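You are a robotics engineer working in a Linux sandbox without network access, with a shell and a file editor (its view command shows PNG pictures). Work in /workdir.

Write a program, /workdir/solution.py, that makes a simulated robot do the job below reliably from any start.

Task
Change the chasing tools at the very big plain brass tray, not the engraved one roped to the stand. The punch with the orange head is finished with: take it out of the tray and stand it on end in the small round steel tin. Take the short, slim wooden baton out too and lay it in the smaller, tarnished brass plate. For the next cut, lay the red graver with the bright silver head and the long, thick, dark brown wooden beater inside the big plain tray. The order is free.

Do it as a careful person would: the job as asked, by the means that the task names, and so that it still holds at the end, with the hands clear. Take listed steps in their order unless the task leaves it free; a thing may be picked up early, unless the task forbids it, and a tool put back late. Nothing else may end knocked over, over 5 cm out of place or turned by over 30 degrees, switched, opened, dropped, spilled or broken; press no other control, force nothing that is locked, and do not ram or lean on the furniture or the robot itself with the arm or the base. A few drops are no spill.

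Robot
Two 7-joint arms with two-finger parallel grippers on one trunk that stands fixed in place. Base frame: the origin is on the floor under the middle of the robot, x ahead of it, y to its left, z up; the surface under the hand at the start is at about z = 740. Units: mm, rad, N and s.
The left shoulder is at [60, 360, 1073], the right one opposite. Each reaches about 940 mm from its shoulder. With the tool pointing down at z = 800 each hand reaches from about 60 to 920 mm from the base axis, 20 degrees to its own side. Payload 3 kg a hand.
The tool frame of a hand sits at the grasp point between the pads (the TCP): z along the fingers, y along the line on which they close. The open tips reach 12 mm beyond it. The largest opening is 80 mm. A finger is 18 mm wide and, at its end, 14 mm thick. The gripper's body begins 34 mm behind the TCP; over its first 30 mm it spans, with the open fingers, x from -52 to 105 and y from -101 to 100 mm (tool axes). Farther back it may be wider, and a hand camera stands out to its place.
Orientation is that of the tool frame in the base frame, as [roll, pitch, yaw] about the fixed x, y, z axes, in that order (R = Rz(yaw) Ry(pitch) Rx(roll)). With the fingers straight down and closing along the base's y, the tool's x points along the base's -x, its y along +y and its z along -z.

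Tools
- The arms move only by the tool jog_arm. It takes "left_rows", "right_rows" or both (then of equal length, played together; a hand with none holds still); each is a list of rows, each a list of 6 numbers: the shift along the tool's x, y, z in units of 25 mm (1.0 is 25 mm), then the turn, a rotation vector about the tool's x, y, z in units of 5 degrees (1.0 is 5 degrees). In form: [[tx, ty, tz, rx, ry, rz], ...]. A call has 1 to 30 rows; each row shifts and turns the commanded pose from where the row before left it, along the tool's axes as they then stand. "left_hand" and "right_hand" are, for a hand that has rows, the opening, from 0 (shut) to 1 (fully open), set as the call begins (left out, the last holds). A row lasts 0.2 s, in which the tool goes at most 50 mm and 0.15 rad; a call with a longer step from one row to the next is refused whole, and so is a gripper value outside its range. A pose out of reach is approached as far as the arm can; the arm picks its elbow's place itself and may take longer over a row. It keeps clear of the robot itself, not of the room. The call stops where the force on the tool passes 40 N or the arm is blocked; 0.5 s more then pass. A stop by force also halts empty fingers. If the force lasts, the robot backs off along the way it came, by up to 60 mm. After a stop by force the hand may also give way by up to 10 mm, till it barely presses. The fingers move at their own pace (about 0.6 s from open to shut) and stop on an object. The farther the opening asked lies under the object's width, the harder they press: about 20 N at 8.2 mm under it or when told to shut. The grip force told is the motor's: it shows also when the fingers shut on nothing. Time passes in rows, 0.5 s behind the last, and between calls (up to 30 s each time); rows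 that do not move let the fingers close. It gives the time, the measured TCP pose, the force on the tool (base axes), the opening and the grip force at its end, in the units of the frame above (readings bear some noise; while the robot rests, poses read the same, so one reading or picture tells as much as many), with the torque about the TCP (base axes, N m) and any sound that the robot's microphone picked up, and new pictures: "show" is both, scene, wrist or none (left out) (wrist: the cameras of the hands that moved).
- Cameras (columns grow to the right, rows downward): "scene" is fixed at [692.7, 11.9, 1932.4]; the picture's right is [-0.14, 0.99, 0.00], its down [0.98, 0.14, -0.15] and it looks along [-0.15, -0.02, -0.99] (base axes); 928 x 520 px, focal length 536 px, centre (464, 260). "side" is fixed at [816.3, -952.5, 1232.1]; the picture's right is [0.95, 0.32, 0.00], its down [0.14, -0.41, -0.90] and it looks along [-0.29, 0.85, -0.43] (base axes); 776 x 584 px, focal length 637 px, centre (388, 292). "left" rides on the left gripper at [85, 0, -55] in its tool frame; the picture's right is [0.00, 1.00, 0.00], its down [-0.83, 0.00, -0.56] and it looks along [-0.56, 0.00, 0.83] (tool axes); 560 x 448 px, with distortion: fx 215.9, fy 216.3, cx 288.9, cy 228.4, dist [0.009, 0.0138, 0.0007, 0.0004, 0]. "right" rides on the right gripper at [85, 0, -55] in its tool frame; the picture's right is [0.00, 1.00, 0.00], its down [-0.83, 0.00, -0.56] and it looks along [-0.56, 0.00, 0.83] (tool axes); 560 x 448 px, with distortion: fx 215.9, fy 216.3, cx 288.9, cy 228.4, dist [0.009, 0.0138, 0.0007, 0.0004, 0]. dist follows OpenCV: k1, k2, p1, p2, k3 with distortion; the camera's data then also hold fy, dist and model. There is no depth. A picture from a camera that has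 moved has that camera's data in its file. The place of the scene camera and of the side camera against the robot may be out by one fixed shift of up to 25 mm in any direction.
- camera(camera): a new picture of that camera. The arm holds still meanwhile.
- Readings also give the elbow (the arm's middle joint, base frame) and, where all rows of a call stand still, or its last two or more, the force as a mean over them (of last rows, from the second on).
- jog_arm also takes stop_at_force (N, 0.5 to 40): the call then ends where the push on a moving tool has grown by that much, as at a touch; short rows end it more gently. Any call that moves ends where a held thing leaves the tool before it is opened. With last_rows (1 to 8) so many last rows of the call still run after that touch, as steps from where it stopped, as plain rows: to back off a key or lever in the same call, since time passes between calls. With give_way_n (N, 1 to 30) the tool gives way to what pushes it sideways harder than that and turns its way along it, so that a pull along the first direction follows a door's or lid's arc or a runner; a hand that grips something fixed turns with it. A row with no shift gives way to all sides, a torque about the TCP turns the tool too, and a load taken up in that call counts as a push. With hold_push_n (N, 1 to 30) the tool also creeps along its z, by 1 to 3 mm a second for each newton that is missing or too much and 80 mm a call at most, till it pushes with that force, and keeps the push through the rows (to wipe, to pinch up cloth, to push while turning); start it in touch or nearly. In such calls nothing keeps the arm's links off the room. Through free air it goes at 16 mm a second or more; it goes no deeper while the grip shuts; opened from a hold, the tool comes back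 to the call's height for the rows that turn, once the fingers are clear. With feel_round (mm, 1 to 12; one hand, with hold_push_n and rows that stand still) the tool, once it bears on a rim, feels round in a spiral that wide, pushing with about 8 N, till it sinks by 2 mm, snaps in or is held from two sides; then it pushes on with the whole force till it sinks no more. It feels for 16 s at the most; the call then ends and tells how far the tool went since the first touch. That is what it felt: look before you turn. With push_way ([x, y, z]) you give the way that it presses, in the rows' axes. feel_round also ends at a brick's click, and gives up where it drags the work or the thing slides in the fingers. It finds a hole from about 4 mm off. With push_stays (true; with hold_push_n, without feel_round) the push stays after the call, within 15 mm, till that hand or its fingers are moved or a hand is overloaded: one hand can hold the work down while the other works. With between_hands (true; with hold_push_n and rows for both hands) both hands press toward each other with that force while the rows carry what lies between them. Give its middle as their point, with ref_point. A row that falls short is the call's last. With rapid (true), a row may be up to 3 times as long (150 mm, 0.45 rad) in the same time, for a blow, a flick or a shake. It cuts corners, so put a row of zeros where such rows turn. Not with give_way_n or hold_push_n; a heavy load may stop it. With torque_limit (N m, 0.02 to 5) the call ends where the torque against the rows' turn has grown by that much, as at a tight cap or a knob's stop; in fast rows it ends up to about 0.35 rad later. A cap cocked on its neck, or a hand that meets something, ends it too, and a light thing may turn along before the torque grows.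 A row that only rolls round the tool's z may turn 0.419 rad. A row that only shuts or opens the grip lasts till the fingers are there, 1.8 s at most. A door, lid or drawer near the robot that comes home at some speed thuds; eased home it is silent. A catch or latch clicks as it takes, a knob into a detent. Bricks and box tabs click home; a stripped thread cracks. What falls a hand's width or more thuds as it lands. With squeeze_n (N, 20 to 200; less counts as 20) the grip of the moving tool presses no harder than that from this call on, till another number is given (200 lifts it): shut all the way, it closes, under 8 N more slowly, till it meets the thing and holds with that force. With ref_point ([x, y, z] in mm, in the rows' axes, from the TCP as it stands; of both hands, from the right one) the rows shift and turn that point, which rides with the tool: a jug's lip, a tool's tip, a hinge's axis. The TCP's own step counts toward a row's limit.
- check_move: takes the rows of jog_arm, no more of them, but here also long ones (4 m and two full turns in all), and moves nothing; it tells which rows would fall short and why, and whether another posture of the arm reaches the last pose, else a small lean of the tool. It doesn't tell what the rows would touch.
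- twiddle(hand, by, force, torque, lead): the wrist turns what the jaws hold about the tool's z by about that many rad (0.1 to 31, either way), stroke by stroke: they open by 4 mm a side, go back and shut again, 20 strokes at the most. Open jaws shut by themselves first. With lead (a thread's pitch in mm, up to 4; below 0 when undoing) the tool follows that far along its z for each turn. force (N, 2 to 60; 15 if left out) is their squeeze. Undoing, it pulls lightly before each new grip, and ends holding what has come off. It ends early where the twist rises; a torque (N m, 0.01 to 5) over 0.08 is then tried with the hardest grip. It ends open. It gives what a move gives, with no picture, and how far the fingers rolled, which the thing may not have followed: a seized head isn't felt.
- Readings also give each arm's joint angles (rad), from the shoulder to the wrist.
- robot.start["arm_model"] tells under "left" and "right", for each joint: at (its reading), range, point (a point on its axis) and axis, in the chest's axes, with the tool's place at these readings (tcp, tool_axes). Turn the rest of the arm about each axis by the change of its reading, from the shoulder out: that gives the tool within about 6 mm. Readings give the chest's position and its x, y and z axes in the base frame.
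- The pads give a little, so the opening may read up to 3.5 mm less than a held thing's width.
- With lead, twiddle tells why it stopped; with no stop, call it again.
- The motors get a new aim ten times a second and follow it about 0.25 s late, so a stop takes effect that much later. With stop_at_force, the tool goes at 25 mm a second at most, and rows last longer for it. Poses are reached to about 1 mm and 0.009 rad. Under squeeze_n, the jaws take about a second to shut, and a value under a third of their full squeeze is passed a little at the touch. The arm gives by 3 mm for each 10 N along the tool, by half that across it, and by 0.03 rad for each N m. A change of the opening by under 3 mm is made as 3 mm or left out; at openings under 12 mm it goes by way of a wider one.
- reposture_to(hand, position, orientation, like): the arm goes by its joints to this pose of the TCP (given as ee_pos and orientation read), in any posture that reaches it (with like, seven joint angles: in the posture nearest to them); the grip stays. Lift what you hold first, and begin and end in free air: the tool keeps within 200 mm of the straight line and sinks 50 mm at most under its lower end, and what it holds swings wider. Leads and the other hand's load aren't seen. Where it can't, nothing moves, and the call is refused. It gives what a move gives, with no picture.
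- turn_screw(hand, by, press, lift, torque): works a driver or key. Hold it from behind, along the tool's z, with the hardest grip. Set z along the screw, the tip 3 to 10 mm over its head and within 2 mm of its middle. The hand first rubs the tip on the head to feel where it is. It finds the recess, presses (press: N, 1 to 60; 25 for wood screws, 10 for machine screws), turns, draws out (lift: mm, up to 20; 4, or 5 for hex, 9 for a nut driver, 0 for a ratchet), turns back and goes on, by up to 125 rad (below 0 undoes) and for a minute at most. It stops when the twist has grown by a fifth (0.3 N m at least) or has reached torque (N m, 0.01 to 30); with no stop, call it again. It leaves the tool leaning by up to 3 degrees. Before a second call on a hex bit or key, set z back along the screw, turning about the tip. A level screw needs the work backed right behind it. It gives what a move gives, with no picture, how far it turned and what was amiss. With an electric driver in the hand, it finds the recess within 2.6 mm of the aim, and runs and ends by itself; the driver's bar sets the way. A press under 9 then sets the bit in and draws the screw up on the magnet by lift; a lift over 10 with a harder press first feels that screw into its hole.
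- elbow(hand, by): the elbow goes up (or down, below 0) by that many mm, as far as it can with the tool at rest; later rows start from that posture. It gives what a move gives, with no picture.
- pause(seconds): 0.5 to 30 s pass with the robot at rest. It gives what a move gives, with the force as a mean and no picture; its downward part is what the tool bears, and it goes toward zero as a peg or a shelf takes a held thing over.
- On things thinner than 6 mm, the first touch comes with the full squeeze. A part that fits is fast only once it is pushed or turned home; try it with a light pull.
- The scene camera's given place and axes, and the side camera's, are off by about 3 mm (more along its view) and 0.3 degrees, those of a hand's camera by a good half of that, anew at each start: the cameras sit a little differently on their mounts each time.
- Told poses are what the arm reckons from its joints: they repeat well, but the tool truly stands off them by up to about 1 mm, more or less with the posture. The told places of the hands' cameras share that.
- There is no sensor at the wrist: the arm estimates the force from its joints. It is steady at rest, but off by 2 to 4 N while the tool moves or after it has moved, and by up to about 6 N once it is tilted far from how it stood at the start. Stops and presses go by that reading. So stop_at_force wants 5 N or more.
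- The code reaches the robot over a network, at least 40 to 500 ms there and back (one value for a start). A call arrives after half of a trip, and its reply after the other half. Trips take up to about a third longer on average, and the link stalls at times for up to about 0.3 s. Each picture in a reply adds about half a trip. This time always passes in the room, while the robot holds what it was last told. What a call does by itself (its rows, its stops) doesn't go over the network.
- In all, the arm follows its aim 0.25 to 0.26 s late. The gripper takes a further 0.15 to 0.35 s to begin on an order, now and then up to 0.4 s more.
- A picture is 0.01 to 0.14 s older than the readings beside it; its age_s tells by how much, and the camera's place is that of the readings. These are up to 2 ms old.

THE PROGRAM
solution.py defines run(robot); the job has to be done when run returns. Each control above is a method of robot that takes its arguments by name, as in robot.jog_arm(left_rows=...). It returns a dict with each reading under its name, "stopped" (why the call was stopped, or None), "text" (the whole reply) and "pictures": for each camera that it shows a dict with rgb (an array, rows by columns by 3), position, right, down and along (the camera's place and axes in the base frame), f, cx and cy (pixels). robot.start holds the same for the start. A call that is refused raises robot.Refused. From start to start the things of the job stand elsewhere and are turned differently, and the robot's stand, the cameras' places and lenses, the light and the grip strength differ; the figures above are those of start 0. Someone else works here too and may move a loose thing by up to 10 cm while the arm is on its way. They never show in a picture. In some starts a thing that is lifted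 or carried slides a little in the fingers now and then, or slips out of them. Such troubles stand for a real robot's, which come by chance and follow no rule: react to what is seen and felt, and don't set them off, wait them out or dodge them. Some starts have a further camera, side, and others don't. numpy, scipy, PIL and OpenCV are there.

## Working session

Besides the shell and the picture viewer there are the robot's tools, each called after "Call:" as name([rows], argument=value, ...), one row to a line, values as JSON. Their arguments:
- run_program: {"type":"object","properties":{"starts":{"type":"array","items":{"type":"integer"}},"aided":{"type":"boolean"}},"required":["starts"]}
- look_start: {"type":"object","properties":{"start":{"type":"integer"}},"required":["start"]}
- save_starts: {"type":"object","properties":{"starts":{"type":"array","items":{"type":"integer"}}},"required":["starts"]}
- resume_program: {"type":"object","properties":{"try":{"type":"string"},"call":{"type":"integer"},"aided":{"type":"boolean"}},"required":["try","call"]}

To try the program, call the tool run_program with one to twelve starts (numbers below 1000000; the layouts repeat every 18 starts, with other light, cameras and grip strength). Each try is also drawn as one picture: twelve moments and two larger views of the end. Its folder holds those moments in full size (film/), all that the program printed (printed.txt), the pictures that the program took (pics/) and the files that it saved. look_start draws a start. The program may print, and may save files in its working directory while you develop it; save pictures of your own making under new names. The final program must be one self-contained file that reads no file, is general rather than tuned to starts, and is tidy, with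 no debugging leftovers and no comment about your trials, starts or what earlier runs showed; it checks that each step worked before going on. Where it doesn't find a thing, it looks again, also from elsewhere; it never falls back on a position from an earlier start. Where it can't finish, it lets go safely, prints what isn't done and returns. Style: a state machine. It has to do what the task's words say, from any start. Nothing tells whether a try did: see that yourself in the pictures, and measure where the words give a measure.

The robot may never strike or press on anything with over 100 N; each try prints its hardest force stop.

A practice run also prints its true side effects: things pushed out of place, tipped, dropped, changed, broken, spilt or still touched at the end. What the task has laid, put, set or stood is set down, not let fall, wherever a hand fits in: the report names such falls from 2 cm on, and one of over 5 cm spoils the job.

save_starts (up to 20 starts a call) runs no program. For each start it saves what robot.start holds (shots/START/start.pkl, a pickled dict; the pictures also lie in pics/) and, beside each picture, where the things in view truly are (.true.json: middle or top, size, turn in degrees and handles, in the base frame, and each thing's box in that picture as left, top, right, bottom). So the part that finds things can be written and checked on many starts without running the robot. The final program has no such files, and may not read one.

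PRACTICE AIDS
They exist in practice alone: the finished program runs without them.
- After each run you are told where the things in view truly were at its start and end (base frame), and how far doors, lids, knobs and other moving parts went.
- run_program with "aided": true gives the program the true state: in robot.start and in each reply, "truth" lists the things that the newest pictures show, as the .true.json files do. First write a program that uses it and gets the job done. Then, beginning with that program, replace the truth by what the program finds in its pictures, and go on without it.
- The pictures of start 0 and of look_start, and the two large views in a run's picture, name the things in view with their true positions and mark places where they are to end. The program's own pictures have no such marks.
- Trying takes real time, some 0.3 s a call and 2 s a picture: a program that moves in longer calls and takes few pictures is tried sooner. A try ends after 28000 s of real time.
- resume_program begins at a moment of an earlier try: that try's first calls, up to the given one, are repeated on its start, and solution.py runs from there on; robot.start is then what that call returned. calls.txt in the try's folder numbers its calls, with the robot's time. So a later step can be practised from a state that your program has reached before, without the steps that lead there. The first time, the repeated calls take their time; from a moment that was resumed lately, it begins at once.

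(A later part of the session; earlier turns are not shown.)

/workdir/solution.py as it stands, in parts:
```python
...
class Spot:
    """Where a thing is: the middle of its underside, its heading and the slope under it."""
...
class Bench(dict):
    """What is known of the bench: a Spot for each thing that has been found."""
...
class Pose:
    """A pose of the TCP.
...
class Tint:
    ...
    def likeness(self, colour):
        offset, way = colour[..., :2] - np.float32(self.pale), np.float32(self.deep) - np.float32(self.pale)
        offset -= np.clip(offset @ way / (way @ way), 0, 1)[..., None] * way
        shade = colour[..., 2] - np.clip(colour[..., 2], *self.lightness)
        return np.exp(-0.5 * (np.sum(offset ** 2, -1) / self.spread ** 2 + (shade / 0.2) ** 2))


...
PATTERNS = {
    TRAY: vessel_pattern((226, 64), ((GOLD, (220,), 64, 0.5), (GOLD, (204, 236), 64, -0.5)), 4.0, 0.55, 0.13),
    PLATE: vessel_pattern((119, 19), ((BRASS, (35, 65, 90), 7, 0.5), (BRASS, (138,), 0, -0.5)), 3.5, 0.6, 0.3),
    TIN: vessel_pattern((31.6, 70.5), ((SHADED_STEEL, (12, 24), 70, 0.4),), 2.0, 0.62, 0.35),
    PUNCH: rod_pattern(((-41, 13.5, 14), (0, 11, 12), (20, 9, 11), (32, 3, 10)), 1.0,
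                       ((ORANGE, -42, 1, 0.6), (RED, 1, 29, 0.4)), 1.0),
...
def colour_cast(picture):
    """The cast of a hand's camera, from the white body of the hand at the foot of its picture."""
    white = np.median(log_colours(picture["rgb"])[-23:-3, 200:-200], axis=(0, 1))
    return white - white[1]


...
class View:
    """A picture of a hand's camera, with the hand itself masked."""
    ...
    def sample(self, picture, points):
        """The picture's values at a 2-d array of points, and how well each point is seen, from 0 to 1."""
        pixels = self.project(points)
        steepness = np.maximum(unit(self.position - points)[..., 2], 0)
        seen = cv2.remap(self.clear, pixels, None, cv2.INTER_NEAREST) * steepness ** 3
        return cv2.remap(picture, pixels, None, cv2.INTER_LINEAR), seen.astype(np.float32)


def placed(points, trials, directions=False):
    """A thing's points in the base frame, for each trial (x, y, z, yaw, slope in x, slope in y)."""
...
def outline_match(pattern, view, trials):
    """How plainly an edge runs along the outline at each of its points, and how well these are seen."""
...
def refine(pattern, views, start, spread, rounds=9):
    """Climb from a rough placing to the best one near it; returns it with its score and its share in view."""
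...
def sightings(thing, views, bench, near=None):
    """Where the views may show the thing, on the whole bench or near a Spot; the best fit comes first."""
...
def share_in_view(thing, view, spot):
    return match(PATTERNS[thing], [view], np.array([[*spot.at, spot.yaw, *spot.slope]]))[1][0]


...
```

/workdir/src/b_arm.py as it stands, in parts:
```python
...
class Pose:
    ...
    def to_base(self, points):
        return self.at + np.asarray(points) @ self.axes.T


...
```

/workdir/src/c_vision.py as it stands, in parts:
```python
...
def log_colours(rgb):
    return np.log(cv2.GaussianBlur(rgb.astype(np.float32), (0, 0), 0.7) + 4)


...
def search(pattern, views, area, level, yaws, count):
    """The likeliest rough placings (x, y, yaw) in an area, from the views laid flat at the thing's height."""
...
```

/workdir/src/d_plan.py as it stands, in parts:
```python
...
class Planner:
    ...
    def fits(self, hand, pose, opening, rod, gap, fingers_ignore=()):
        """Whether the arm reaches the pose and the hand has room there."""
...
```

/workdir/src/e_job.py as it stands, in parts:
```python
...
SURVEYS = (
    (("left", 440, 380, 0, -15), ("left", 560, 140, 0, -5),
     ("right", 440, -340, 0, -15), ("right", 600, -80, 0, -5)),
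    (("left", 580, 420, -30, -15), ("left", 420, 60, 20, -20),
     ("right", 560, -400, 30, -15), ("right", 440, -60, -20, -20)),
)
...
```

View /workdir/v/a.png

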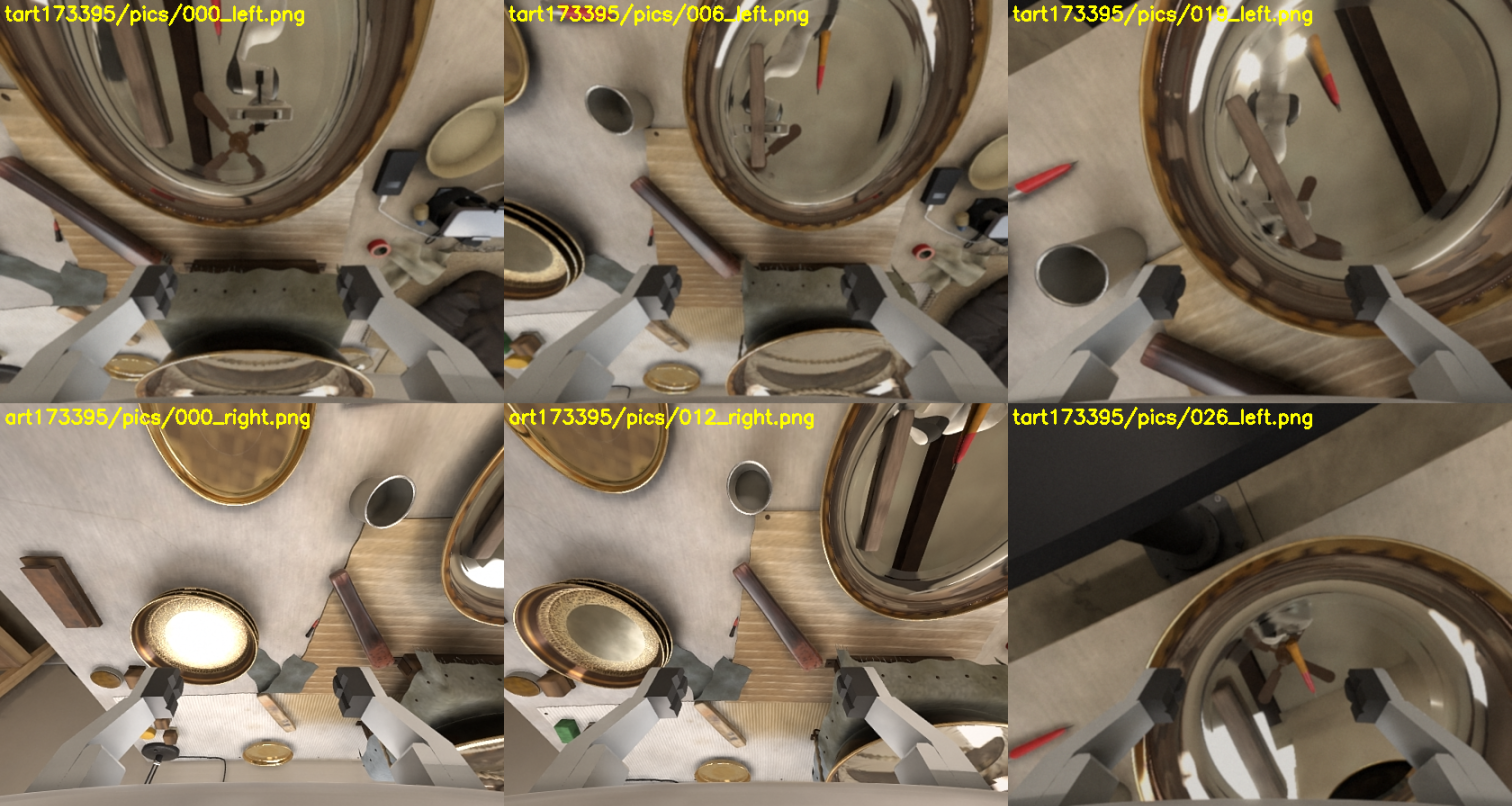

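```bash
cd /workdir && cat > dev/offl.py <<'EOF'
import sys,json,glob,os,numpy as np,cv2
sys.path.insert(0,'/workdir')
import solution as S
from scipy.spatial.transform import Rotation
CAMAX=np.array([[0,1,0],[-0.83,0,-0.56],[-0.56,0,0.83]]).T
CAMAX/=np.linalg.norm(CAMAX,axis=0)
def load(f):
    p=json.load(open(f[:-4]+'.json')); p['rgb']=cv2.imread(f)[...,::-1].copy(); return p
def pose_of(p):
    A=np.array([p['right'],p['down'],p['along']]).T@CAMAX.T
    A=Rotation.from_matrix(A).as_matrix()
    yaw,roll,pitch=Rotation.from_matrix(A*[-1,1,-1]).as_euler('ZXY',degrees=True)
    return S.Pose(np.array(p['position'])-A@S.CAMERA,yaw,-pitch,roll)
def view(f,opening=80,cast=None):
    p=load(f); hand='left' if 'left' in os.path.basename(f) else 'right'
    if cast is None: cast=S.colour_cast(load(os.path.dirname(f)+f'/000_{hand}.png'))
    return S.View(p,cast,pose_of(p),opening)
def parts(thing,views,spot):
    pat=S.PATTERNS[thing]; tr=np.array([[*spot.at,spot.yaw,*spot.slope]])
    out=[]
    def mean(samples):
        values, seen = (np.concatenate(p, axis=1) for p in zip(*samples))
        return float((np.sum(values * seen, 1) / (np.sum(seen, 1) + 0.01 * seen.shape[1] / len(views)))[0])
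    out.append(mean([S.outline_match(pat,v,tr) for v in views]))
    cols=[]
    for tint,pts,w in pat.patches:
        sm=[v.sample(v.colour,S.placed(pts,tr)) for v in views]
        out.append(w*mean((tint.likeness(c),s) for c,s in sm))
        c=np.concatenate([c[0][s[0]>0.02] for c,s in sm])
        cols.append(np.median(c,0) if len(c) else np.full(3,np.nan))
    return np.array(out),np.array(cols)
EOF
cat > dev/o1.py <<'EOF'
from offl import *
np.set_printoptions(precision=3,suppress=True,linewidth=200)
d='runs/066_start173395/pics/'
print([S.colour_cast(load(d+f'000_{h}.png')) for h in('left','right')])
vs=[view(d+n+'.png') for n in('003_left','006_left','010_right','012_right')]
b=S.Bench()
for t in S.VESSELS+S.RODS:
    s=S.sightings(t,vs,b)
    print(t.name,[(round(x.fit,2),x.spot.at.round(),round(x.spot.yaw)) for x in s])
    b[t]=s[0].spot
print(parts(S.BATON,vs,b[S.BATON]))
for f in sorted(glob.glob(d+'*.png')):
    if 'scene' in f or 'side' in f: continue
    v=view(f)
    sh=S.share_in_view(S.BATON,v,b[S.BATON])
    if sh<0.5: continue
    best,score,share=S.refine(S.PATTERNS[S.BATON],[v],(*b[S.BATON].at,b[S.BATON].yaw,*b[S.BATON].slope),(3,3,0,2,0,0))
    sp=S.Spot(best[:3],best[3],best[4:])
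    o,c=parts(S.BATON,[v],sp)
    print(os.path.basename(f),round(share,2),round(score/0.95,2),best[:4].round(),o,c[0],c[1], S.colour_cast(load(f)))
EOF
python3 dev/o1.py
```

```text
[array([ 0.1  ,  0.   , -0.161], dtype=float32), array([ 0.085,  0.   , -0.092], dtype=float32)]
big plain tray [(np.float64(1.72), array([509., 237., 740.]), 0), (np.float64(0.4), array([444., 228., 740.]), 0), (np.float64(0.23), array([551., 146., 740.]), 0)]
tarnished plate [(np.float64(1.8), array([ 389., -347.,  740.]), 0), (np.float64(0.62), array([ 830., -451.,  740.]), 0), (np.float64(0.28), array([ 804., -537.,  740.]), 0)]
steel tin [(np.float64(1.47), array([ 505., -105.,  740.]), 0), (np.float64(0.9), array([ 250., -244.,  740.]), 0)]
short baton [(np.float64(0.86), array([505., 125., 751.]), -1), (np.float64(0.81), array([307., 247., 739.]), -95), (np.float64(0.79), array([307., 211., 739.]), -91)]
orange-headed punch [(np.float64(1.19), array([434., 237., 745.]), 0), (np.float64(0.77), array([ 276., -357.,  747.]), -90), (np.float64(0.75), array([ 276., -323.,  747.]), 89)]
dark beater [(np.float64(1.12), array([781., -42., 744.]), 34), (np.float64(0.81), array([ 170., -309.,  744.]), -92), (np.float64(0.52), array([193., 329., 744.]), -75)]
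red graver [(np.float64(1.34), array([ 378., -136.,  744.]), 89), (np.float64(0.79), array([439., 237., 746.]), 0), (np.float64(0.73), array([843., 594., 744.]), -109)]
(array([ 0.281,  0.645, -0.105]), array([[ 0.09 ,  0.061, -0.145],
       [ 0.036,  0.07 , -0.198]], dtype=float32))
000_left.png 0.72 0.8 [505. 125. 751.   0.] [ 0.367  0.53  -0.135] [ 0.087  0.052 -0.066] [ 0.015  0.058 -0.652] [ 0.1    0.    -0.161]
003_left.png 1.0 0.76 [506. 136. 751.   1.] [ 0.272  0.578 -0.126] [ 0.078  0.052 -0.248] [0.009 0.056 0.043] [ 0.052  0.    -0.194]
006_left.png 1.0 0.81 [508. 126. 751.  -0.] [ 0.339  0.527 -0.099] [ 0.086  0.047 -0.242] [ 0.001  0.045 -0.159] [ 0.104  0.    -0.133]
010_right.png 0.96 1.09 [508. 126. 751.  -2.] [ 0.357  0.722 -0.04 ] [ 0.089  0.073 -0.078] [ 0.045  0.075 -0.259] [ 0.077  0.    -0.078]
012_right.png 0.87 1.37 [503. 126. 751.   0.] [ 0.38   0.939 -0.015] [ 0.116  0.113 -0.16 ] [ 0.066  0.142 -0.337] [ 0.086  0.    -0.097]
019_left.png 1.0 0.84 [505. 129. 751.   1.] [ 0.295  0.588 -0.085] [ 0.084  0.051 -0.118] [-0.005  0.033  0.063] [ 0.112  0.    -0.094]
026_left.png 0.57 0.62 [504. 133. 751.  -2.] [ 0.345  0.312 -0.069] [0.046 0.    0.132] [0.009 0.048 0.246] [ 0.088  0.    -0.123]
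033_left.png 0.65 0.43 [501. 126. 751.  -3.] [ 0.213  0.263 -0.063] [ 0.044 -0.005  0.317] [0.026 0.04  0.112] [ 0.081  0.    -0.134]
038_left.png 1.0 0.79 [506. 122. 751.   1.] [ 0.257  0.57  -0.082] [ 0.094  0.058 -0.143] [ 0.02   0.055 -0.217] [ 0.104  0.    -0.158]
041_left.png 1.0 0.89 [513. 130. 751.  -0.] [ 0.361  0.538 -0.056] [0.075 0.038 0.03 ] [0.004 0.047 0.07 ] [ 0.068  0.    -0.182]
045_right.png 0.85 1.13 [510. 125. 751.  -0.] [ 0.316  0.845 -0.09 ] [ 0.114  0.113 -0.43 ] [ 0.092  0.146 -0.506] [ 0.079  0.    -0.085]
047_right.png 1.0 1.3 [508. 127. 751.   1.] [ 0.395  0.857 -0.019] [0.106 0.103 0.075] [ 0.043  0.133 -0.034] [ 0.08   0.    -0.077]
054_left.png 1.0 0.85 [506. 128. 751.   0.] [ 0.307  0.531 -0.028] [ 0.085  0.048 -0.123] [-0.008  0.023  0.082] [ 0.103  0.    -0.11 ]
076_right.png 1.0 1.43 [509. 130. 751.   0.] [ 0.506  0.907 -0.057] [ 0.098  0.095 -0.074] [0.029 0.107 0.023] [ 0.     0.    -0.001]
078_right.png 0.87 1.34 [509. 131. 751.   1.] [ 0.438  0.905 -0.071] [ 0.101  0.091 -0.036] [ 0.034  0.116 -0.034] [ 0.033  0.    -0.019]
090_right.png 0.63 0.48 [503. 128. 751.  -6.] [ 0.118  0.392 -0.051] [ 0.029  0.019 -0.268] [-0.011 -0.038 -0.18 ] [ 0.058  0.    -0.049]
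092_right.png 1.0 0.94 [513. 127. 751.  -3.] [ 0.386  0.772 -0.269] [ 0.115  0.11  -0.167] [ 0.114  0.122 -0.11 ] [ 0.133  0.    -0.145]
107_right.png 0.54 1.32 [511. 127. 751.  -2.] [ 0.394  0.89  -0.025] [ 0.123  0.129 -0.412] [ 0.05   0.135 -0.515] [ 0.086  0.    -0.082]
115_right.png 0.52 1.22 [513. 129. 751.   0.] [ 0.299  0.875 -0.011] [ 0.115  0.116 -0.129] [ 0.21   0.247 -1.456] [ 0.034  0.    -0.022]
127_right.png 0.83 0.63 [509. 129. 751.   3.] [ 0.172  0.453 -0.028] [ 0.098  0.009 -0.374] [ 0.094  0.053 -0.561] [ 0.03   0.    -0.015]
138_right.png 0.98 1.32 [508. 131. 751.   1.] [ 0.358  0.937 -0.038] [ 0.114  0.119 -0.039] [ 0.04   0.123 -0.153] [ 0.03   0.    -0.018]
156_left.png 1.0 0.73 [511. 130. 751.   1.] [ 0.307  0.404 -0.017] [ 0.371 -0.01  -0.444] [ 0.05  -0.014 -0.438] [ 0.077  0.    -0.088]
165_left.png 1.0 1.02 [513. 130. 751.   1.] [ 0.264  0.732 -0.026] [ 0.069  0.046 -0.125] [0.004 0.021 0.007] [ 0.076  0.    -0.074]
169_left.png 1.0 0.69 [510. 118. 751.  -2.] [ 0.201  0.548 -0.097] [ 0.078  0.044 -0.024] [ 0.018  0.047 -0.161] [ 0.047  0.    -0.198]
171_left.png 1.0 0.84 [506. 125. 751.  -3.] [ 0.246  0.611 -0.056] [ 0.086  0.055 -0.233] [ 0.008  0.041 -0.204] [ 0.11   0.    -0.133]
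174_right.png 0.98 1.13 [509. 125. 751.  -3.] [ 0.391  0.765 -0.078] [ 0.088  0.077 -0.114] [ 0.075  0.073 -0.914] [ 0.077  0.    -0.077]
176_right.png 1.0 1.44 [509. 127. 751.   1.] [ 0.465  0.909 -0.007] [ 0.12   0.117 -0.2  ] [ 0.115  0.166 -1.14 ] [ 0.086  0.    -0.098]
182_left.png 1.0 0.82 [505. 129. 751.   0.] [ 0.293  0.544 -0.061] [ 0.087  0.053 -0.071] [-0.001  0.039  0.063] [ 0.147  0.    -0.231]
188_left.png 0.54 0.37 [512. 127. 751.   5.] [ 0.2    0.19  -0.037] [ 0.045 -0.01   0.337] [ 0.002 -0.002  0.154] [ 0.101  0.    -0.139]
201_left.png 0.94 0.79 [505. 121. 751.   0.] [ 0.272  0.628 -0.145] [0.082 0.059 0.06 ] [ 0.024  0.055 -0.169] [ 0.144  0.    -0.225]
208_left.png 1.0 0.99 [509. 126. 751.  -1.] [ 0.354  0.63  -0.042] [ 0.082  0.052 -0.01 ] [0.004 0.02  0.177] [ 0.171  0.    -0.29 ]
212_left.png 1.0 0.87 [505. 121. 751.   1.] [ 0.25   0.635 -0.058] [ 0.086  0.06  -0.123] [ 0.021  0.053 -0.228] [ 0.102  0.    -0.172]
214_left.png 1.0 0.96 [511. 130. 751.  -0.] [ 0.381  0.588 -0.057] [0.075 0.038 0.036] [0.007 0.042 0.055] [ 0.072  0.    -0.186]
218_right.png 0.85 1.35 [512. 125. 751.  -2.] [ 0.475  0.855 -0.046] [ 0.111  0.104 -0.462] [ 0.139  0.143 -1.349] [ 0.078  0.    -0.085]
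220_right.png 1.0 1.27 [510. 129. 751.  -0.] [ 0.374  0.881 -0.049] [0.104 0.103 0.079] [ 0.111  0.138 -0.677] [ 0.08   0.    -0.078]
225_left.png 1.0 0.8 [505. 128. 751.  -0.] [ 0.291  0.573 -0.102] [ 0.086  0.05  -0.077] [0.    0.03  0.045] [ 0.143  0.    -0.228]
232_left.png 0.78 1.03 [508. 132. 751.   0.] [ 0.278  0.706 -0.006] [ 0.069  0.044 -0.16 ] [-0.011  0.034  0.19 ] [ 0.15   0.    -0.179]
237_left.png 1.0 0.81 [505. 125. 751.   0.] [ 0.433  0.413 -0.076] [ 0.076  0.036 -0.014] [ 0.009  0.041 -0.028] [ 0.063  0.    -0.151]
240_left.png 1.0 0.67 [509. 119. 751.  -2.] [ 0.202  0.503 -0.064] [ 0.078  0.042 -0.017] [ 0.021  0.042 -0.17 ] [ 0.05   0.    -0.205]
243_left.png 1.0 0.86 [508. 128. 751.  -1.] [ 0.328  0.558 -0.064] [ 0.085  0.05  -0.225] [ 0.007  0.045 -0.195] [ 0.107  0.    -0.13 ]
246_right.png 0.98 1.17 [509. 126. 751.  -2.] [ 0.419  0.768 -0.075] [ 0.091  0.078 -0.09 ] [ 0.081  0.067 -0.827] [ 0.078  0.    -0.077]
248_right.png 1.0 1.44 [509. 128. 751.   1.] [ 0.465  0.914 -0.006] [ 0.117  0.115 -0.2  ] [ 0.117  0.153 -1.15 ] [ 0.086  0.    -0.097]
254_left.png 1.0 0.82 [504. 128. 751.  -0.] [ 0.277  0.583 -0.083] [ 0.088  0.051 -0.073] [0.004 0.041 0.077] [ 0.146  0.    -0.237]
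260_left.png 0.54 0.36 [516. 130. 751.   6.] [ 0.264  0.13  -0.055] [ 0.039 -0.014  0.332] [-0.005 -0.026  0.248] [ 0.094  0.    -0.125]
273_left.png 1.0 0.99 [510. 126. 751.   0.] [ 0.372  0.626 -0.057] [ 0.08   0.048 -0.012] [-0.008  0.025  0.203] [ 0.173  0.    -0.286]
277_left.png 1.0 0.81 [503. 121. 751.  -0.] [ 0.229  0.63  -0.094] [ 0.084  0.054 -0.137] [ 0.017  0.046 -0.26 ] [ 0.108  0.    -0.158]
279_left.png 1.0 0.88 [510. 130. 751.  -0.] [ 0.379  0.541 -0.086] [0.073 0.036 0.031] [0.004 0.047 0.094] [ 0.074  0.    -0.187]
282_right.png 0.83 1.33 [511. 125. 751.  -2.] [ 0.474  0.854 -0.062] [ 0.112  0.104 -0.472] [ 0.147  0.141 -1.409] [ 0.079  0.    -0.086]
285_right.png 1.0 1.26 [508. 126. 751.  -0.] [ 0.349  0.895 -0.044] [0.108 0.103 0.095] [ 0.061  0.137 -0.148] [ 0.081  0.    -0.077]
290_left.png 1.0 0.86 [506. 128. 751.   0.] [ 0.292  0.543 -0.02 ] [ 0.089  0.05  -0.083] [-0.002  0.03   0.077] [ 0.143  0.    -0.23 ]
296_left.png 0.78 1.01 [506. 132. 751.  -1.] [ 0.293  0.671 -0.007] [ 0.074  0.044 -0.13 ] [-0.012  0.015  0.219] [ 0.151  0.    -0.18 ]
302_left.png 1.0 0.8 [506. 125. 751.   0.] [ 0.416  0.443 -0.102] [ 0.079  0.034 -0.01 ] [ 0.015  0.047 -0.093] [ 0.065  0.    -0.155]
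305_left.png 1.0 0.68 [510. 118. 751.  -0.] [ 0.185  0.553 -0.091] [ 0.076  0.045 -0.01 ] [ 0.015  0.049 -0.148] [ 0.056  0.    -0.2  ]
307_left.png 1.0 0.81 [507. 126. 751.  -2.] [ 0.314  0.568 -0.112] [ 0.086  0.049 -0.233] [ 0.005  0.042 -0.183] [ 0.111  0.    -0.131]
310_right.png 0.98 1.15 [509. 125. 751.  -2.] [ 0.396  0.768 -0.072] [ 0.094  0.077 -0.11 ] [ 0.086  0.067 -0.933] [ 0.077  0.    -0.077]
312_right.png 1.0 1.46 [509. 128. 751.   1.] [ 0.461  0.928 -0.005] [ 0.115  0.115 -0.202] [ 0.114  0.15  -1.12 ] [ 0.085  0.    -0.1  ]
318_left.png 1.0 0.8 [504. 128. 751.  -1.] [ 0.265  0.572 -0.078] [ 0.086  0.051 -0.072] [0.001 0.029 0.083] [ 0.13   0.    -0.223]
324_left.png 0.54 0.36 [511. 128. 751.   7.] [ 0.197  0.197 -0.051] [ 0.042 -0.006  0.373] [0.012 0.012 0.172] [ 0.095  0.    -0.136]
330_left.png 0.63 0.34 [497. 127. 751.  -1.] [ 0.171  0.196 -0.049] [ 0.041 -0.01   0.376] [0.018 0.01  0.185] [ 0.084  0.    -0.117]
337_left.png 0.96 0.79 [500. 122. 751.  -2.] [ 0.183  0.636 -0.067] [0.085 0.055 0.075] [ 0.049  0.05  -0.125] [ 0.151  0.    -0.226]
343_left.png 1.0 0.96 [503. 126. 751.  -0.] [ 0.35   0.611 -0.05 ] [0.081 0.049 0.016] [-0.008  0.026 -0.039] [ 0.175  0.    -0.289]
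347_left.png 1.0 0.84 [503. 119. 751.  -1.] [ 0.21   0.686 -0.094] [ 0.08   0.06  -0.139] [ 0.02   0.048 -0.264] [ 0.101  0.    -0.171]
349_left.png 1.0 0.92 [512. 130. 751.  -0.] [ 0.388  0.541 -0.051] [0.076 0.037 0.031] [0.004 0.042 0.07 ] [ 0.072  0.    -0.186]
353_right.png 0.83 1.34 [511. 125. 751.  -2.] [ 0.48   0.863 -0.071] [ 0.11   0.104 -0.456] [ 0.135  0.13  -1.382] [ 0.079  0.    -0.085]
355_right.png 1.0 1.28 [509. 127. 751.  -0.] [ 0.358  0.903 -0.045] [0.107 0.102 0.091] [ 0.061  0.131 -0.216] [ 0.08   0.    -0.077]
360_left.png 1.0 0.76 [504. 128. 751.   0.] [ 0.277  0.538 -0.095] [ 0.085  0.049 -0.07 ] [-0.003  0.037  0.071] [ 0.144  0.    -0.233]
366_left.png 0.76 1.0 [507. 129. 751.   2.] [ 0.335  0.627 -0.011] [ 0.07   0.038 -0.156] [-0.006  0.032  0.167] [ 0.148  0.    -0.204]
371_left.png 1.0 0.74 [505. 126. 751.   0.] [ 0.399  0.421 -0.114] [ 0.076  0.032 -0.004] [ 0.017  0.048 -0.075] [ 0.066  0.    -0.156]
375_left.png 1.0 0.71 [509. 118. 751.  -1.] [ 0.193  0.572 -0.09 ] [ 0.079  0.049 -0.014] [ 0.012  0.048 -0.161] [ 0.05   0.    -0.201]
377_left.png 1.0 0.87 [506. 126. 751.  -2.] [ 0.32   0.595 -0.091] [ 0.086  0.051 -0.245] [ 0.005  0.044 -0.257] [ 0.111  0.    -0.133]
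380_right.png 0.96 1.17 [509. 125. 751.  -2.] [ 0.405  0.771 -0.065] [ 0.095  0.077 -0.106] [ 0.076  0.079 -0.901] [ 0.078  0.    -0.077]
382_right.png 1.0 1.47 [509. 128. 751.   1.] [ 0.471  0.929 -0.005] [ 0.115  0.118 -0.203] [ 0.131  0.158 -1.148] [ 0.087  0.    -0.1  ]
388_left.png 1.0 0.84 [504. 128. 751.  -0.] [ 0.268  0.582 -0.055] [ 0.085  0.054 -0.077] [0.006 0.04  0.036] [ 0.143  0.    -0.235]
394_left.png 0.5 0.34 [518. 126. 751.   3.] [ 0.298  0.112 -0.089] [ 0.045 -0.013  0.343] [-0.01  -0.02   0.202] [ 0.099  0.    -0.134]
400_left.png 0.63 0.26 [503. 126. 751.   1.] [ 0.231  0.114 -0.101] [ 0.049 -0.014  0.414] [0.017 0.039 0.306] [ 0.085  0.    -0.141]
406_left.png 1.0 0.99 [509. 126. 751.   0.] [ 0.367  0.614 -0.036] [0.078 0.049 0.002] [-0.004  0.015  0.211] [ 0.172  0.    -0.291]
411_left.png 1.0 0.84 [506. 119. 751.  -0.] [ 0.225  0.643 -0.065] [ 0.086  0.057 -0.141] [ 0.017  0.05  -0.254] [ 0.106  0.    -0.163]
413_left.png 1.0 0.99 [511. 130. 751.  -0.] [ 0.39   0.616 -0.07 ] [0.073 0.039 0.036] [0.005 0.041 0.066] [ 0.07   0.    -0.186]
416_right.png 0.83 1.31 [512. 125. 751.  -2.] [ 0.476  0.853 -0.08 ] [ 0.111  0.103 -0.461] [ 0.138  0.143 -1.397] [ 0.079  0.    -0.085]
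418_right.png 1.0 1.25 [510. 128. 751.   0.] [ 0.357  0.876 -0.044] [0.106 0.102 0.068] [ 0.079  0.135 -0.504] [ 0.081  0.    -0.078]
423_left.png 1.0 0.85 [505. 129. 751.  -0.] [ 0.297  0.555 -0.045] [ 0.087  0.053 -0.08 ] [-0.001  0.037  0.072] [ 0.149  0.    -0.235]
429_left.png 0.8 1.01 [509. 129. 751.   2.] [ 0.329  0.651 -0.016] [ 0.068  0.039 -0.159] [-0.007  0.028  0.186] [ 0.147  0.    -0.178]
435_left.png 1.0 0.79 [506. 126. 751.   0.] [ 0.468  0.368 -0.088] [ 0.077  0.032 -0.066] [ 0.012  0.049 -0.116] [ 0.071  0.    -0.144]
438_left.png 1.0 0.72 [511. 119. 751.  -2.] [ 0.213  0.531 -0.061] [ 0.08   0.043 -0.014] [ 0.016  0.047 -0.171] [ 0.052  0.    -0.207]
440_left.png 1.0 0.89 [507. 126. 751.  -2.] [ 0.327  0.616 -0.102] [ 0.085  0.05  -0.231] [ 0.007  0.048 -0.291] [ 0.11   0.    -0.133]
443_right.png 0.98 1.13 [509. 125. 751.  -2.] [ 0.392  0.769 -0.084] [ 0.093  0.079 -0.104] [ 0.074  0.074 -0.876] [ 0.078  0.    -0.077]
445_right.png 1.0 1.47 [509. 128. 751.   1.] [ 0.479  0.924 -0.005] [ 0.116  0.115 -0.207] [ 0.111  0.161 -1.156] [ 0.086  0.    -0.099]
451_left.png 1.0 0.83 [508. 129. 751.   1.] [ 0.284  0.534 -0.032] [ 0.085  0.052 -0.064] [-0.001  0.034  0.075] [ 0.147  0.    -0.229]
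457_left.png 0.5 0.36 [517. 126. 751.   2.] [ 0.282  0.128 -0.072] [ 0.045 -0.009  0.361] [-0.001 -0.024  0.195] [ 0.105  0.    -0.14 ]
463_left.png 0.94 0.76 [506. 120. 751.   0.] [ 0.267  0.606 -0.148] [0.082 0.059 0.063] [ 0.028  0.054 -0.174] [ 0.147  0.    -0.224]
469_left.png 1.0 0.99 [510. 126. 751.   1.] [ 0.35   0.634 -0.04 ] [ 0.076  0.047 -0.012] [-0.002  0.026  0.193] [ 0.178  0.    -0.287]
474_left.png 1.0 0.81 [508. 120. 751.   1.] [ 0.222  0.602 -0.055] [ 0.09   0.062 -0.131] [ 0.017  0.055 -0.222] [ 0.106  0.    -0.168]
476_left.png 1.0 0.91 [510. 130. 751.  -0.] [ 0.374  0.537 -0.046] [0.076 0.038 0.034] [0.004 0.041 0.079] [ 0.075  0.    -0.185]
479_right.png 0.85 1.33 [512. 125. 751.  -2.] [ 0.472  0.844 -0.052] [ 0.112  0.105 -0.479] [ 0.137  0.14  -1.375] [ 0.079  0.    -0.085]
481_right.png 1.0 1.24 [510. 129. 751.  -0.] [ 0.369  0.879 -0.07 ] [0.106 0.104 0.075] [ 0.089  0.137 -0.593] [ 0.08   0.    -0.077]
486_left.png 1.0 0.83 [508. 129. 751.   0.] [ 0.292  0.516 -0.02 ] [ 0.087  0.05  -0.064] [-0.001  0.036  0.072] [ 0.142  0.    -0.235]
492_left.png 0.78 0.99 [509. 133. 751.  -1.] [ 0.275  0.673 -0.012] [ 0.069  0.042 -0.141] [-0.012  0.016  0.13 ] [ 0.144  0.    -0.185]
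```

```bash
cd /workdir && cat > dev/o2.py <<'EOF'
from offl import *
import pickle,re
from multiprocessing import Pool
cv2.setNumThreads(1)
ST=[S.Pose(np.array([x,y,1100.]),yaw,p).to_base(S.CAMERA) for h,x,y,yaw,p in S.SURVEYS[0]]
def survey_files(run):
    fs=sorted(f for f in glob.glob(run+'/pics/*.png') if re.search(r'_(left|right)\.png$',f) and not os.path.basename(f).startswith('000'))[:4]
    if len(fs)<4 or not os.path.exists(run+'/pics/000_left.png'): return None
    for f,s in zip(fs,ST):
        if np.linalg.norm(np.array(json.load(open(f[:-4]+'.json'))['position'])-s)>8: return None
    return fs
runs={}
for r in sorted(glob.glob('runs/*')):
    m=re.search(r'start(\d+)$',r)
    if m and (fs:=survey_files(r)): runs[int(m.group(1))]=fs
def full(start):
    vs=[view(f) for f in runs[start]]
    b=S.Bench(); fits={}
    for t in S.VESSELS+S.RODS:
        s=S.sightings(t,vs,b)
        b[t]=s[0].spot; fits[t.name]=s[0].fit
    return start,{t.name:(sp.at,sp.yaw,sp.slope) for t,sp in b.items()},fits
if __name__=='__main__':
    print(len(runs))
    lay={}
    for s in runs: lay.setdefault(s%18,[]).append(s)
    print({k:len(v) for k,v in sorted(lay.items())})
    with Pool(2) as P: R=P.map(full,[s for k,v in sorted(lay.items()) for s in v[-2:]])
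    pickle.dump((runs,R),open('dev/o2.pkl','wb'))
    for s,b,f in R: print(s%18,s,[(tuple(b[t.name][0][:2].round().astype(int).tolist()),round(float(f[t.name]),2)) for t in S.RODS])
EOF
time OMP_NUM_THREADS=1 OPENBLAS_NUM_THREADS=1 python3 dev/o2.py
```

```text
149
{0: 9, 1: 9, 2: 9, 3: 7, 4: 8, 5: 10, 6: 6, 7: 7, 8: 6, 9: 6, 10: 17, 11: 7, 12: 6, 13: 9, 14: 10, 15: 8, 16: 6, 17: 9}
0 974502 [((561, 130), 1.16), ((484, 239), 1.32), ((827, -41), 1.24), ((429, -130), 1.33)]
0 282330 [((559, 129), 1.16), ((487, 236), 1.31), ((825, -40), 1.19), ((429, -133), 1.41)]
1 817147 [((510, 130), 1.11), ((438, 239), 1.22), ((779, -41), 1.26), ((379, -130), 1.24)]
1 173395 [((505, 125), 0.86), ((434, 237), 1.19), ((781, -42), 1.12), ((378, -136), 1.34)]
2 859196 [((510, 179), 1.18), ((439, 288), 1.42), ((778, 12), 1.22), ((380, -82), 1.41)]
2 657542 [((509, 180), 1.17), ((436, 288), 1.27), ((779, 13), 1.34), ((380, -78), 1.38)]
3 336963 [((610, 181), 1.25), ((538, 288), 1.29), ((881, 13), 1.22), ((480, -80), 1.42)]
3 722955 [((612, 178), 1.28), ((537, 286), 1.29), ((880, 9), 1.17), ((481, -83), 1.38)]
4 876892 [((561, 182), 1.34), ((486, 290), 1.3), ((830, 12), 1.32), ((429, -78), 1.49)]
4 745744 [((560, 179), 1.26), ((485, 287), 1.3), ((828, 11), 1.18), ((431, -81), 1.37)]
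5 495473 [((508, 227), 1.22), ((439, 338), 1.39), ((778, 61), 1.24), ((380, -31), 1.36)]
5 659921 [((510, 230), 1.31), ((437, 338), 1.12), ((779, 62), 1.33), ((381, -28), 1.37)]
6 692772 [((506, 131), 1.26), ((435, 240), 1.3), ((777, -38), 1.34), ((379, -128), 1.51)]
6 781692 [((507, 129), 1.14), ((434, 238), 1.29), ((775, -39), 1.27), ((376, -135), 1.38)]
7 358009 [((558, 229), 1.11), ((484, 338), 1.4), ((826, 62), 1.18), ((429, -28), 1.46)]
7 972133 [((561, 233), 1.31), ((484, 341), 1.31), ((829, 63), 1.22), ((432, -30), 1.32)]
8 801026 [((561, 180), 1.26), ((488, 288), 1.2), ((830, 13), 1.26), ((431, -78), 1.39)]
8 592352 [((561, 181), 1.25), ((483, 289), 1.11), ((827, 14), 1.21), ((430, -78), 1.22)]
9 806283 [((559, 230), 1.36), ((485, 338), 1.35), ((828, 61), 1.24), ((430, -31), 1.38)]
9 137529 [((562, 230), 1.26), ((486, 340), 1.26), ((830, 63), 1.29), ((432, -29), 1.33)]
10 944470 [((561, 280), 1.21), ((484, 389), 1.3), ((829, 112), 1.2), ((430, 19), 1.3)]
10 205498 [((561, 280), 1.25), ((486, 388), 1.32), ((829, 114), 1.2), ((430, 20), 1.47)]
11 358571 [((562, 183), 1.15), ((486, 291), 1.25), ((829, 16), 1.24), ((431, -77), 1.39)]
11 4673 [((561, 180), 1.25), ((484, 287), 1.31), ((828, 11), 1.25), ((431, -80), 1.38)]
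12 303240 [((558, 132), 1.0), ((488, 240), 1.12), ((829, -35), 1.22), ((428, -128), 1.39)]
12 332040 [((560, 131), 1.1), ((486, 240), 1.14), ((829, -40), 1.24), ((429, -131), 1.41)]
13 123961 [((561, 180), 1.14), ((485, 286), 1.17), ((830, 12), 1.25), ((431, -80), 1.45)]
13 35257 [((561, 179), 1.3), ((486, 286), 1.13), ((829, 11), 1.27), ((430, -78), 1.4)]
14 901202 [((609, 231), 1.24), ((532, 339), 1.14), ((877, 62), 1.26), ((477, -29), 1.47)]
14 346640 [((612, 230), 1.28), ((535, 337), 0.96), ((879, 61), 1.24), ((480, -30), 1.38)]
15 564081 [((559, 230), 1.31), ((484, 338), 1.38), ((829, 61), 1.33), ((429, -31), 1.41)]
15 563595 [((559, 228), 1.33), ((486, 337), 1.31), ((828, 60), 1.24), ((429, -33), 1.44)]
16 403288 [((558, 180), 1.26), ((485, 286), 1.27), ((828, 13), 1.22), ((428, -80), 1.46)]
16 987316 [((557, 180), 1.2), ((484, 287), 1.22), ((827, 11), 1.24), ((429, -79), 1.35)]
17 670085 [((559, 130), 1.1), ((486, 236), 1.25), ((830, -40), 1.24), ((429, -130), 1.46)]
17 588275 [((558, 129), 1.17), ((487, 238), 1.28), ((829, -39), 1.23), ((429, -130), 1.43)]
real	6m22.298s
user	9m19.891s
sys	2m0.505s
```

```bash
cd /workdir && cat > dev/o3.py <<'EOF'
from offl import *
import pickle
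from multiprocessing import Pool
cv2.setNumThreads(1)
runs,R=pickle.load(open('dev/o2.pkl','rb'))
lay={}
for s,b,f in R:
    if s!=173395: lay[s%18]=b
Z=np.zeros(3,np.float32)
def rg(c): return np.array([c[0]-c[1],c[1]-c[2],c[1]])
def one(start):
    fs=runs[start]; b=lay[start%18]; d=os.path.dirname(fs[0]); out={}
    vs=[view(f) for f in fs]
    spots={}
    for t in S.VESSELS+S.RODS:
        at,yaw,sl=b[t.name]
        best,score,share=S.refine(S.PATTERNS[t],vs,(*at,yaw,*sl),(2,2,0,1.5*isinstance(t,S.Rod),0,0),rounds=4)
        spots[t.name]=(best,score/S.PATTERNS[t].least)
    out['spots']=spots
    for h,ff in (('left',fs[:2]),('right',fs[2:])):
        raw=[view(f,cast=Z) for f in ff]
        o={}
        pics=[load(d+f'/000_{h}.png')]+[load(f) for f in ff]
        L=[S.log_colours(p['rgb']) for p in pics]
        o['body']=np.array([rg(np.median(l[-23:-3,200:-200],axis=(0,1))) for l in L])
        o['finger']=np.array([[rg(np.median(l[375:400,x:x+25],axis=(0,1))) for x in(85,480)] for l in L])
        o['median']=np.array([[np.median(c) for c in (l[:280,:,0]-l[:280,:,1],l[:280,:,1]-l[:280,:,2],l[:280,:,1])] for l in L])
        for t in S.VESSELS+S.RODS:
            best=spots[t.name][0]
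            o[t.name]=parts(t,raw,S.Spot(best[:3],best[3],best[4:]))[1]
        out[h]=o
    return start,out
if __name__=='__main__':
    with Pool(2) as P: D=dict(P.map(one,list(runs)))
    pickle.dump(D,open('dev/o3.pkl','wb'))
EOF
time OMP_NUM_THREADS=1 OPENBLAS_NUM_THREADS=1 python3 dev/o3.py 2>&1 | tail -5
cat > dev/o4.py <<'EOF'
import pickle,numpy as np
np.set_printoptions(precision=3,suppress=True,linewidth=200)
D=pickle.load(open('dev/o3.pkl','rb')); K=list(D)
for n in D[K[0]]['spots']:
    f=np.array([D[k]['spots'][n][1] for k in K]); print(n,np.percentile(f,[0,2,10,50]),[K[i] for i in np.argsort(f)[:4]])
for h in('left','right'):
    print(h)
    est={'body0':lambda o:o['body'][0],'body1':lambda o:o['body'][1],'body2':lambda o:o['body'][2],'body12':lambda o:o['body'][1:].mean(0),'body012':lambda o:o['body'].mean(0),
     'fing0':lambda o:o['finger'][0].mean(0),'fing12':lambda o:o['finger'][1:].mean((0,1)),'med0':lambda o:o['median'][0],'med1':lambda o:o['median'][1],'med2':lambda o:o['median'][2],'med12':lambda o:o['median'][1:].mean(0),'none':lambda o:np.zeros(3)}
    for e,fn in est.items():
        s=''
        for n,i in(('short baton',0),('dark beater',0),('tarnished plate',0),('orange-headed punch',0)):
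            c=np.array([D[k][h][n][i][:2]-fn(D[k][h])[:2] for k in K]); c=c[~np.isnan(c).any(1)]
            if len(c): s+=f' | {n[-6:]} {np.median(c,0)} sd {c.std(0)}'
        print(f'{e:8s}',s)
EOF
python3 dev/o4.py
```

```text
big plain tray [1.499 1.615 1.743 1.852] [303240, 210, 358009, 2]
tarnished plate [1.693 1.725 1.777 1.835] [358009, 303, 670085, 630017]
steel tin [1.186 1.325 1.395 1.514] [2, 356196, 358009, 592352]
short baton [0.852 1.011 1.107 1.231] [173395, 585006, 303240, 450001]
orange-headed punch [0.956 1.072 1.13  1.272] [346640, 778820, 834820, 14]
dark beater [1.119 1.156 1.184 1.245] [173395, 2, 630017, 386254]
red graver [1.163 1.214 1.316 1.406] [356196, 989230, 173966, 592352]
left
body0     |  baton [0.114 0.117] sd [0.005 0.009] | beater [-0.005 -0.061] sd [0.015 0.015] |  plate [0.168 0.296] sd [0.008 0.013] |  punch [0.318 0.664] sd [0.008 0.026]
body1     |  baton [0.116 0.122] sd [0.005 0.011] | beater [-0.003 -0.053] sd [0.017 0.016] |  plate [0.17  0.299] sd [0.005 0.015] |  punch [0.321 0.672] sd [0.009 0.03 ]
body2     |  baton [0.111 0.108] sd [0.005 0.007] | beater [-0.008 -0.07 ] sd [0.014 0.014] |  plate [0.167 0.286] sd [0.007 0.013] |  punch [0.315 0.656] sd [0.008 0.027]
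body12    |  baton [0.114 0.116] sd [0.004 0.008] | beater [-0.005 -0.062] sd [0.015 0.014] |  plate [0.168 0.293] sd [0.005 0.013] |  punch [0.318 0.664] sd [0.008 0.028]
body012   |  baton [0.114 0.116] sd [0.004 0.008] | beater [-0.005 -0.062] sd [0.015 0.014] |  plate [0.168 0.293] sd [0.006 0.013] |  punch [0.317 0.665] sd [0.008 0.027]
fing0     |  baton [0.137 0.125] sd [0.006 0.008] | beater [ 0.017 -0.054] sd [0.016 0.014] |  plate [0.191 0.304] sd [0.007 0.017] |  punch [0.341 0.672] sd [0.009 0.029]
fing12    |  baton [0.131 0.117] sd [0.005 0.007] | beater [ 0.012 -0.058] sd [0.017 0.013] |  plate [0.185 0.295] sd [0.006 0.017] |  punch [0.335 0.667] sd [0.009 0.031]
med0      |  baton [0.072 0.008] sd [0.006 0.009] | beater [-0.048 -0.17 ] sd [0.017 0.012] |  plate [0.125 0.186] sd [0.006 0.016] |  punch [0.276 0.556] sd [0.01  0.028]
med1      |  baton [ 0.063 -0.001] sd [0.006 0.009] | beater [-0.056 -0.18 ] sd [0.018 0.011] |  plate [0.116 0.175] sd [0.005 0.017] |  punch [0.268 0.547] sd [0.01  0.029]
med2      |  baton [0.074 0.011] sd [0.006 0.007] | beater [-0.044 -0.168] sd [0.018 0.012] |  plate [0.126 0.184] sd [0.005 0.017] |  punch [0.279 0.559] sd [0.01  0.029]
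med12     |  baton [0.068 0.005] sd [0.006 0.007] | beater [-0.05  -0.174] sd [0.018 0.011] |  plate [0.121 0.179] sd [0.005 0.017] |  punch [0.273 0.555] sd [0.01  0.029]
none      |  baton [0.158 0.17 ] sd [0.027 0.022] | beater [ 0.043 -0.006] sd [0.031 0.025] |  plate [0.215 0.35 ] sd [0.027 0.026] |  punch [0.361 0.717] sd [0.026 0.036]
right
body0     |  baton [0.107 0.101] sd [0.006 0.009] | beater [ 0.094 -0.029] sd [0.022 0.015] |  plate [0.164 0.28 ] sd [0.004 0.007] |  punch [0.321 0.664] sd [0.059 0.161]
body1     |  baton [0.108 0.108] sd [0.008 0.011] | beater [ 0.095 -0.021] sd [0.023 0.016] |  plate [0.164 0.288] sd [0.004 0.007] |  punch [0.32  0.662] sd [0.059 0.16 ]
body2     |  baton [0.102 0.097] sd [0.007 0.011] | beater [ 0.089 -0.032] sd [0.024 0.018] |  plate [0.159 0.275] sd [0.004 0.008] |  punch [0.315 0.653] sd [0.058 0.158]
body12    |  baton [0.105 0.102] sd [0.007 0.011] | beater [ 0.093 -0.027] sd [0.023 0.017] |  plate [0.162 0.282] sd [0.003 0.007] |  punch [0.318 0.658] sd [0.058 0.159]
body012   |  baton [0.106 0.101] sd [0.007 0.01 ] | beater [ 0.093 -0.027] sd [0.023 0.016] |  plate [0.163 0.281] sd [0.003 0.006] |  punch [0.319 0.66 ] sd [0.058 0.16 ]
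fing0     |  baton [0.128 0.11 ] sd [0.007 0.011] | beater [ 0.115 -0.021] sd [0.023 0.015] |  plate [0.185 0.289] sd [0.004 0.007] |  punch [0.339 0.666] sd [0.059 0.162]
fing12    |  baton [0.126 0.107] sd [0.007 0.011] | beater [ 0.113 -0.022] sd [0.023 0.016] |  plate [0.182 0.286] sd [0.003 0.007] |  punch [0.338 0.662] sd [0.059 0.16 ]
med0      |  baton [0.083 0.054] sd [0.012 0.022] | beater [ 0.069 -0.076] sd [0.026 0.024] |  plate [0.139 0.233] sd [0.009 0.019] |  punch [0.293 0.599] sd [0.059 0.163]
med1      |  baton [0.066 0.017] sd [0.012 0.028] | beater [ 0.052 -0.114] sd [0.023 0.021] |  plate [0.122 0.199] sd [0.009 0.024] |  punch [0.278 0.579] sd [0.058 0.164]
med2      |  baton [0.063 0.001] sd [0.011 0.024] | beater [ 0.05  -0.119] sd [0.028 0.032] |  plate [0.12  0.188] sd [0.007 0.021] |  punch [0.275 0.571] sd [0.058 0.158]
med12     |  baton [0.067 0.017] sd [0.01  0.017] | beater [ 0.052 -0.115] sd [0.025 0.018] |  plate [0.122 0.195] sd [0.005 0.01 ] |  punch [0.277 0.571] sd [0.058 0.16 ]
none      |  baton [0.15  0.161] sd [0.023 0.021] | beater [0.131 0.032] sd [0.03  0.024] |  plate [0.207 0.34 ] sd [0.022 0.02 ] |  punch [0.363 0.727] sd [0.063 0.162]
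real	1m50.879s
user	3m32.701s
sys	0m4.233s
```

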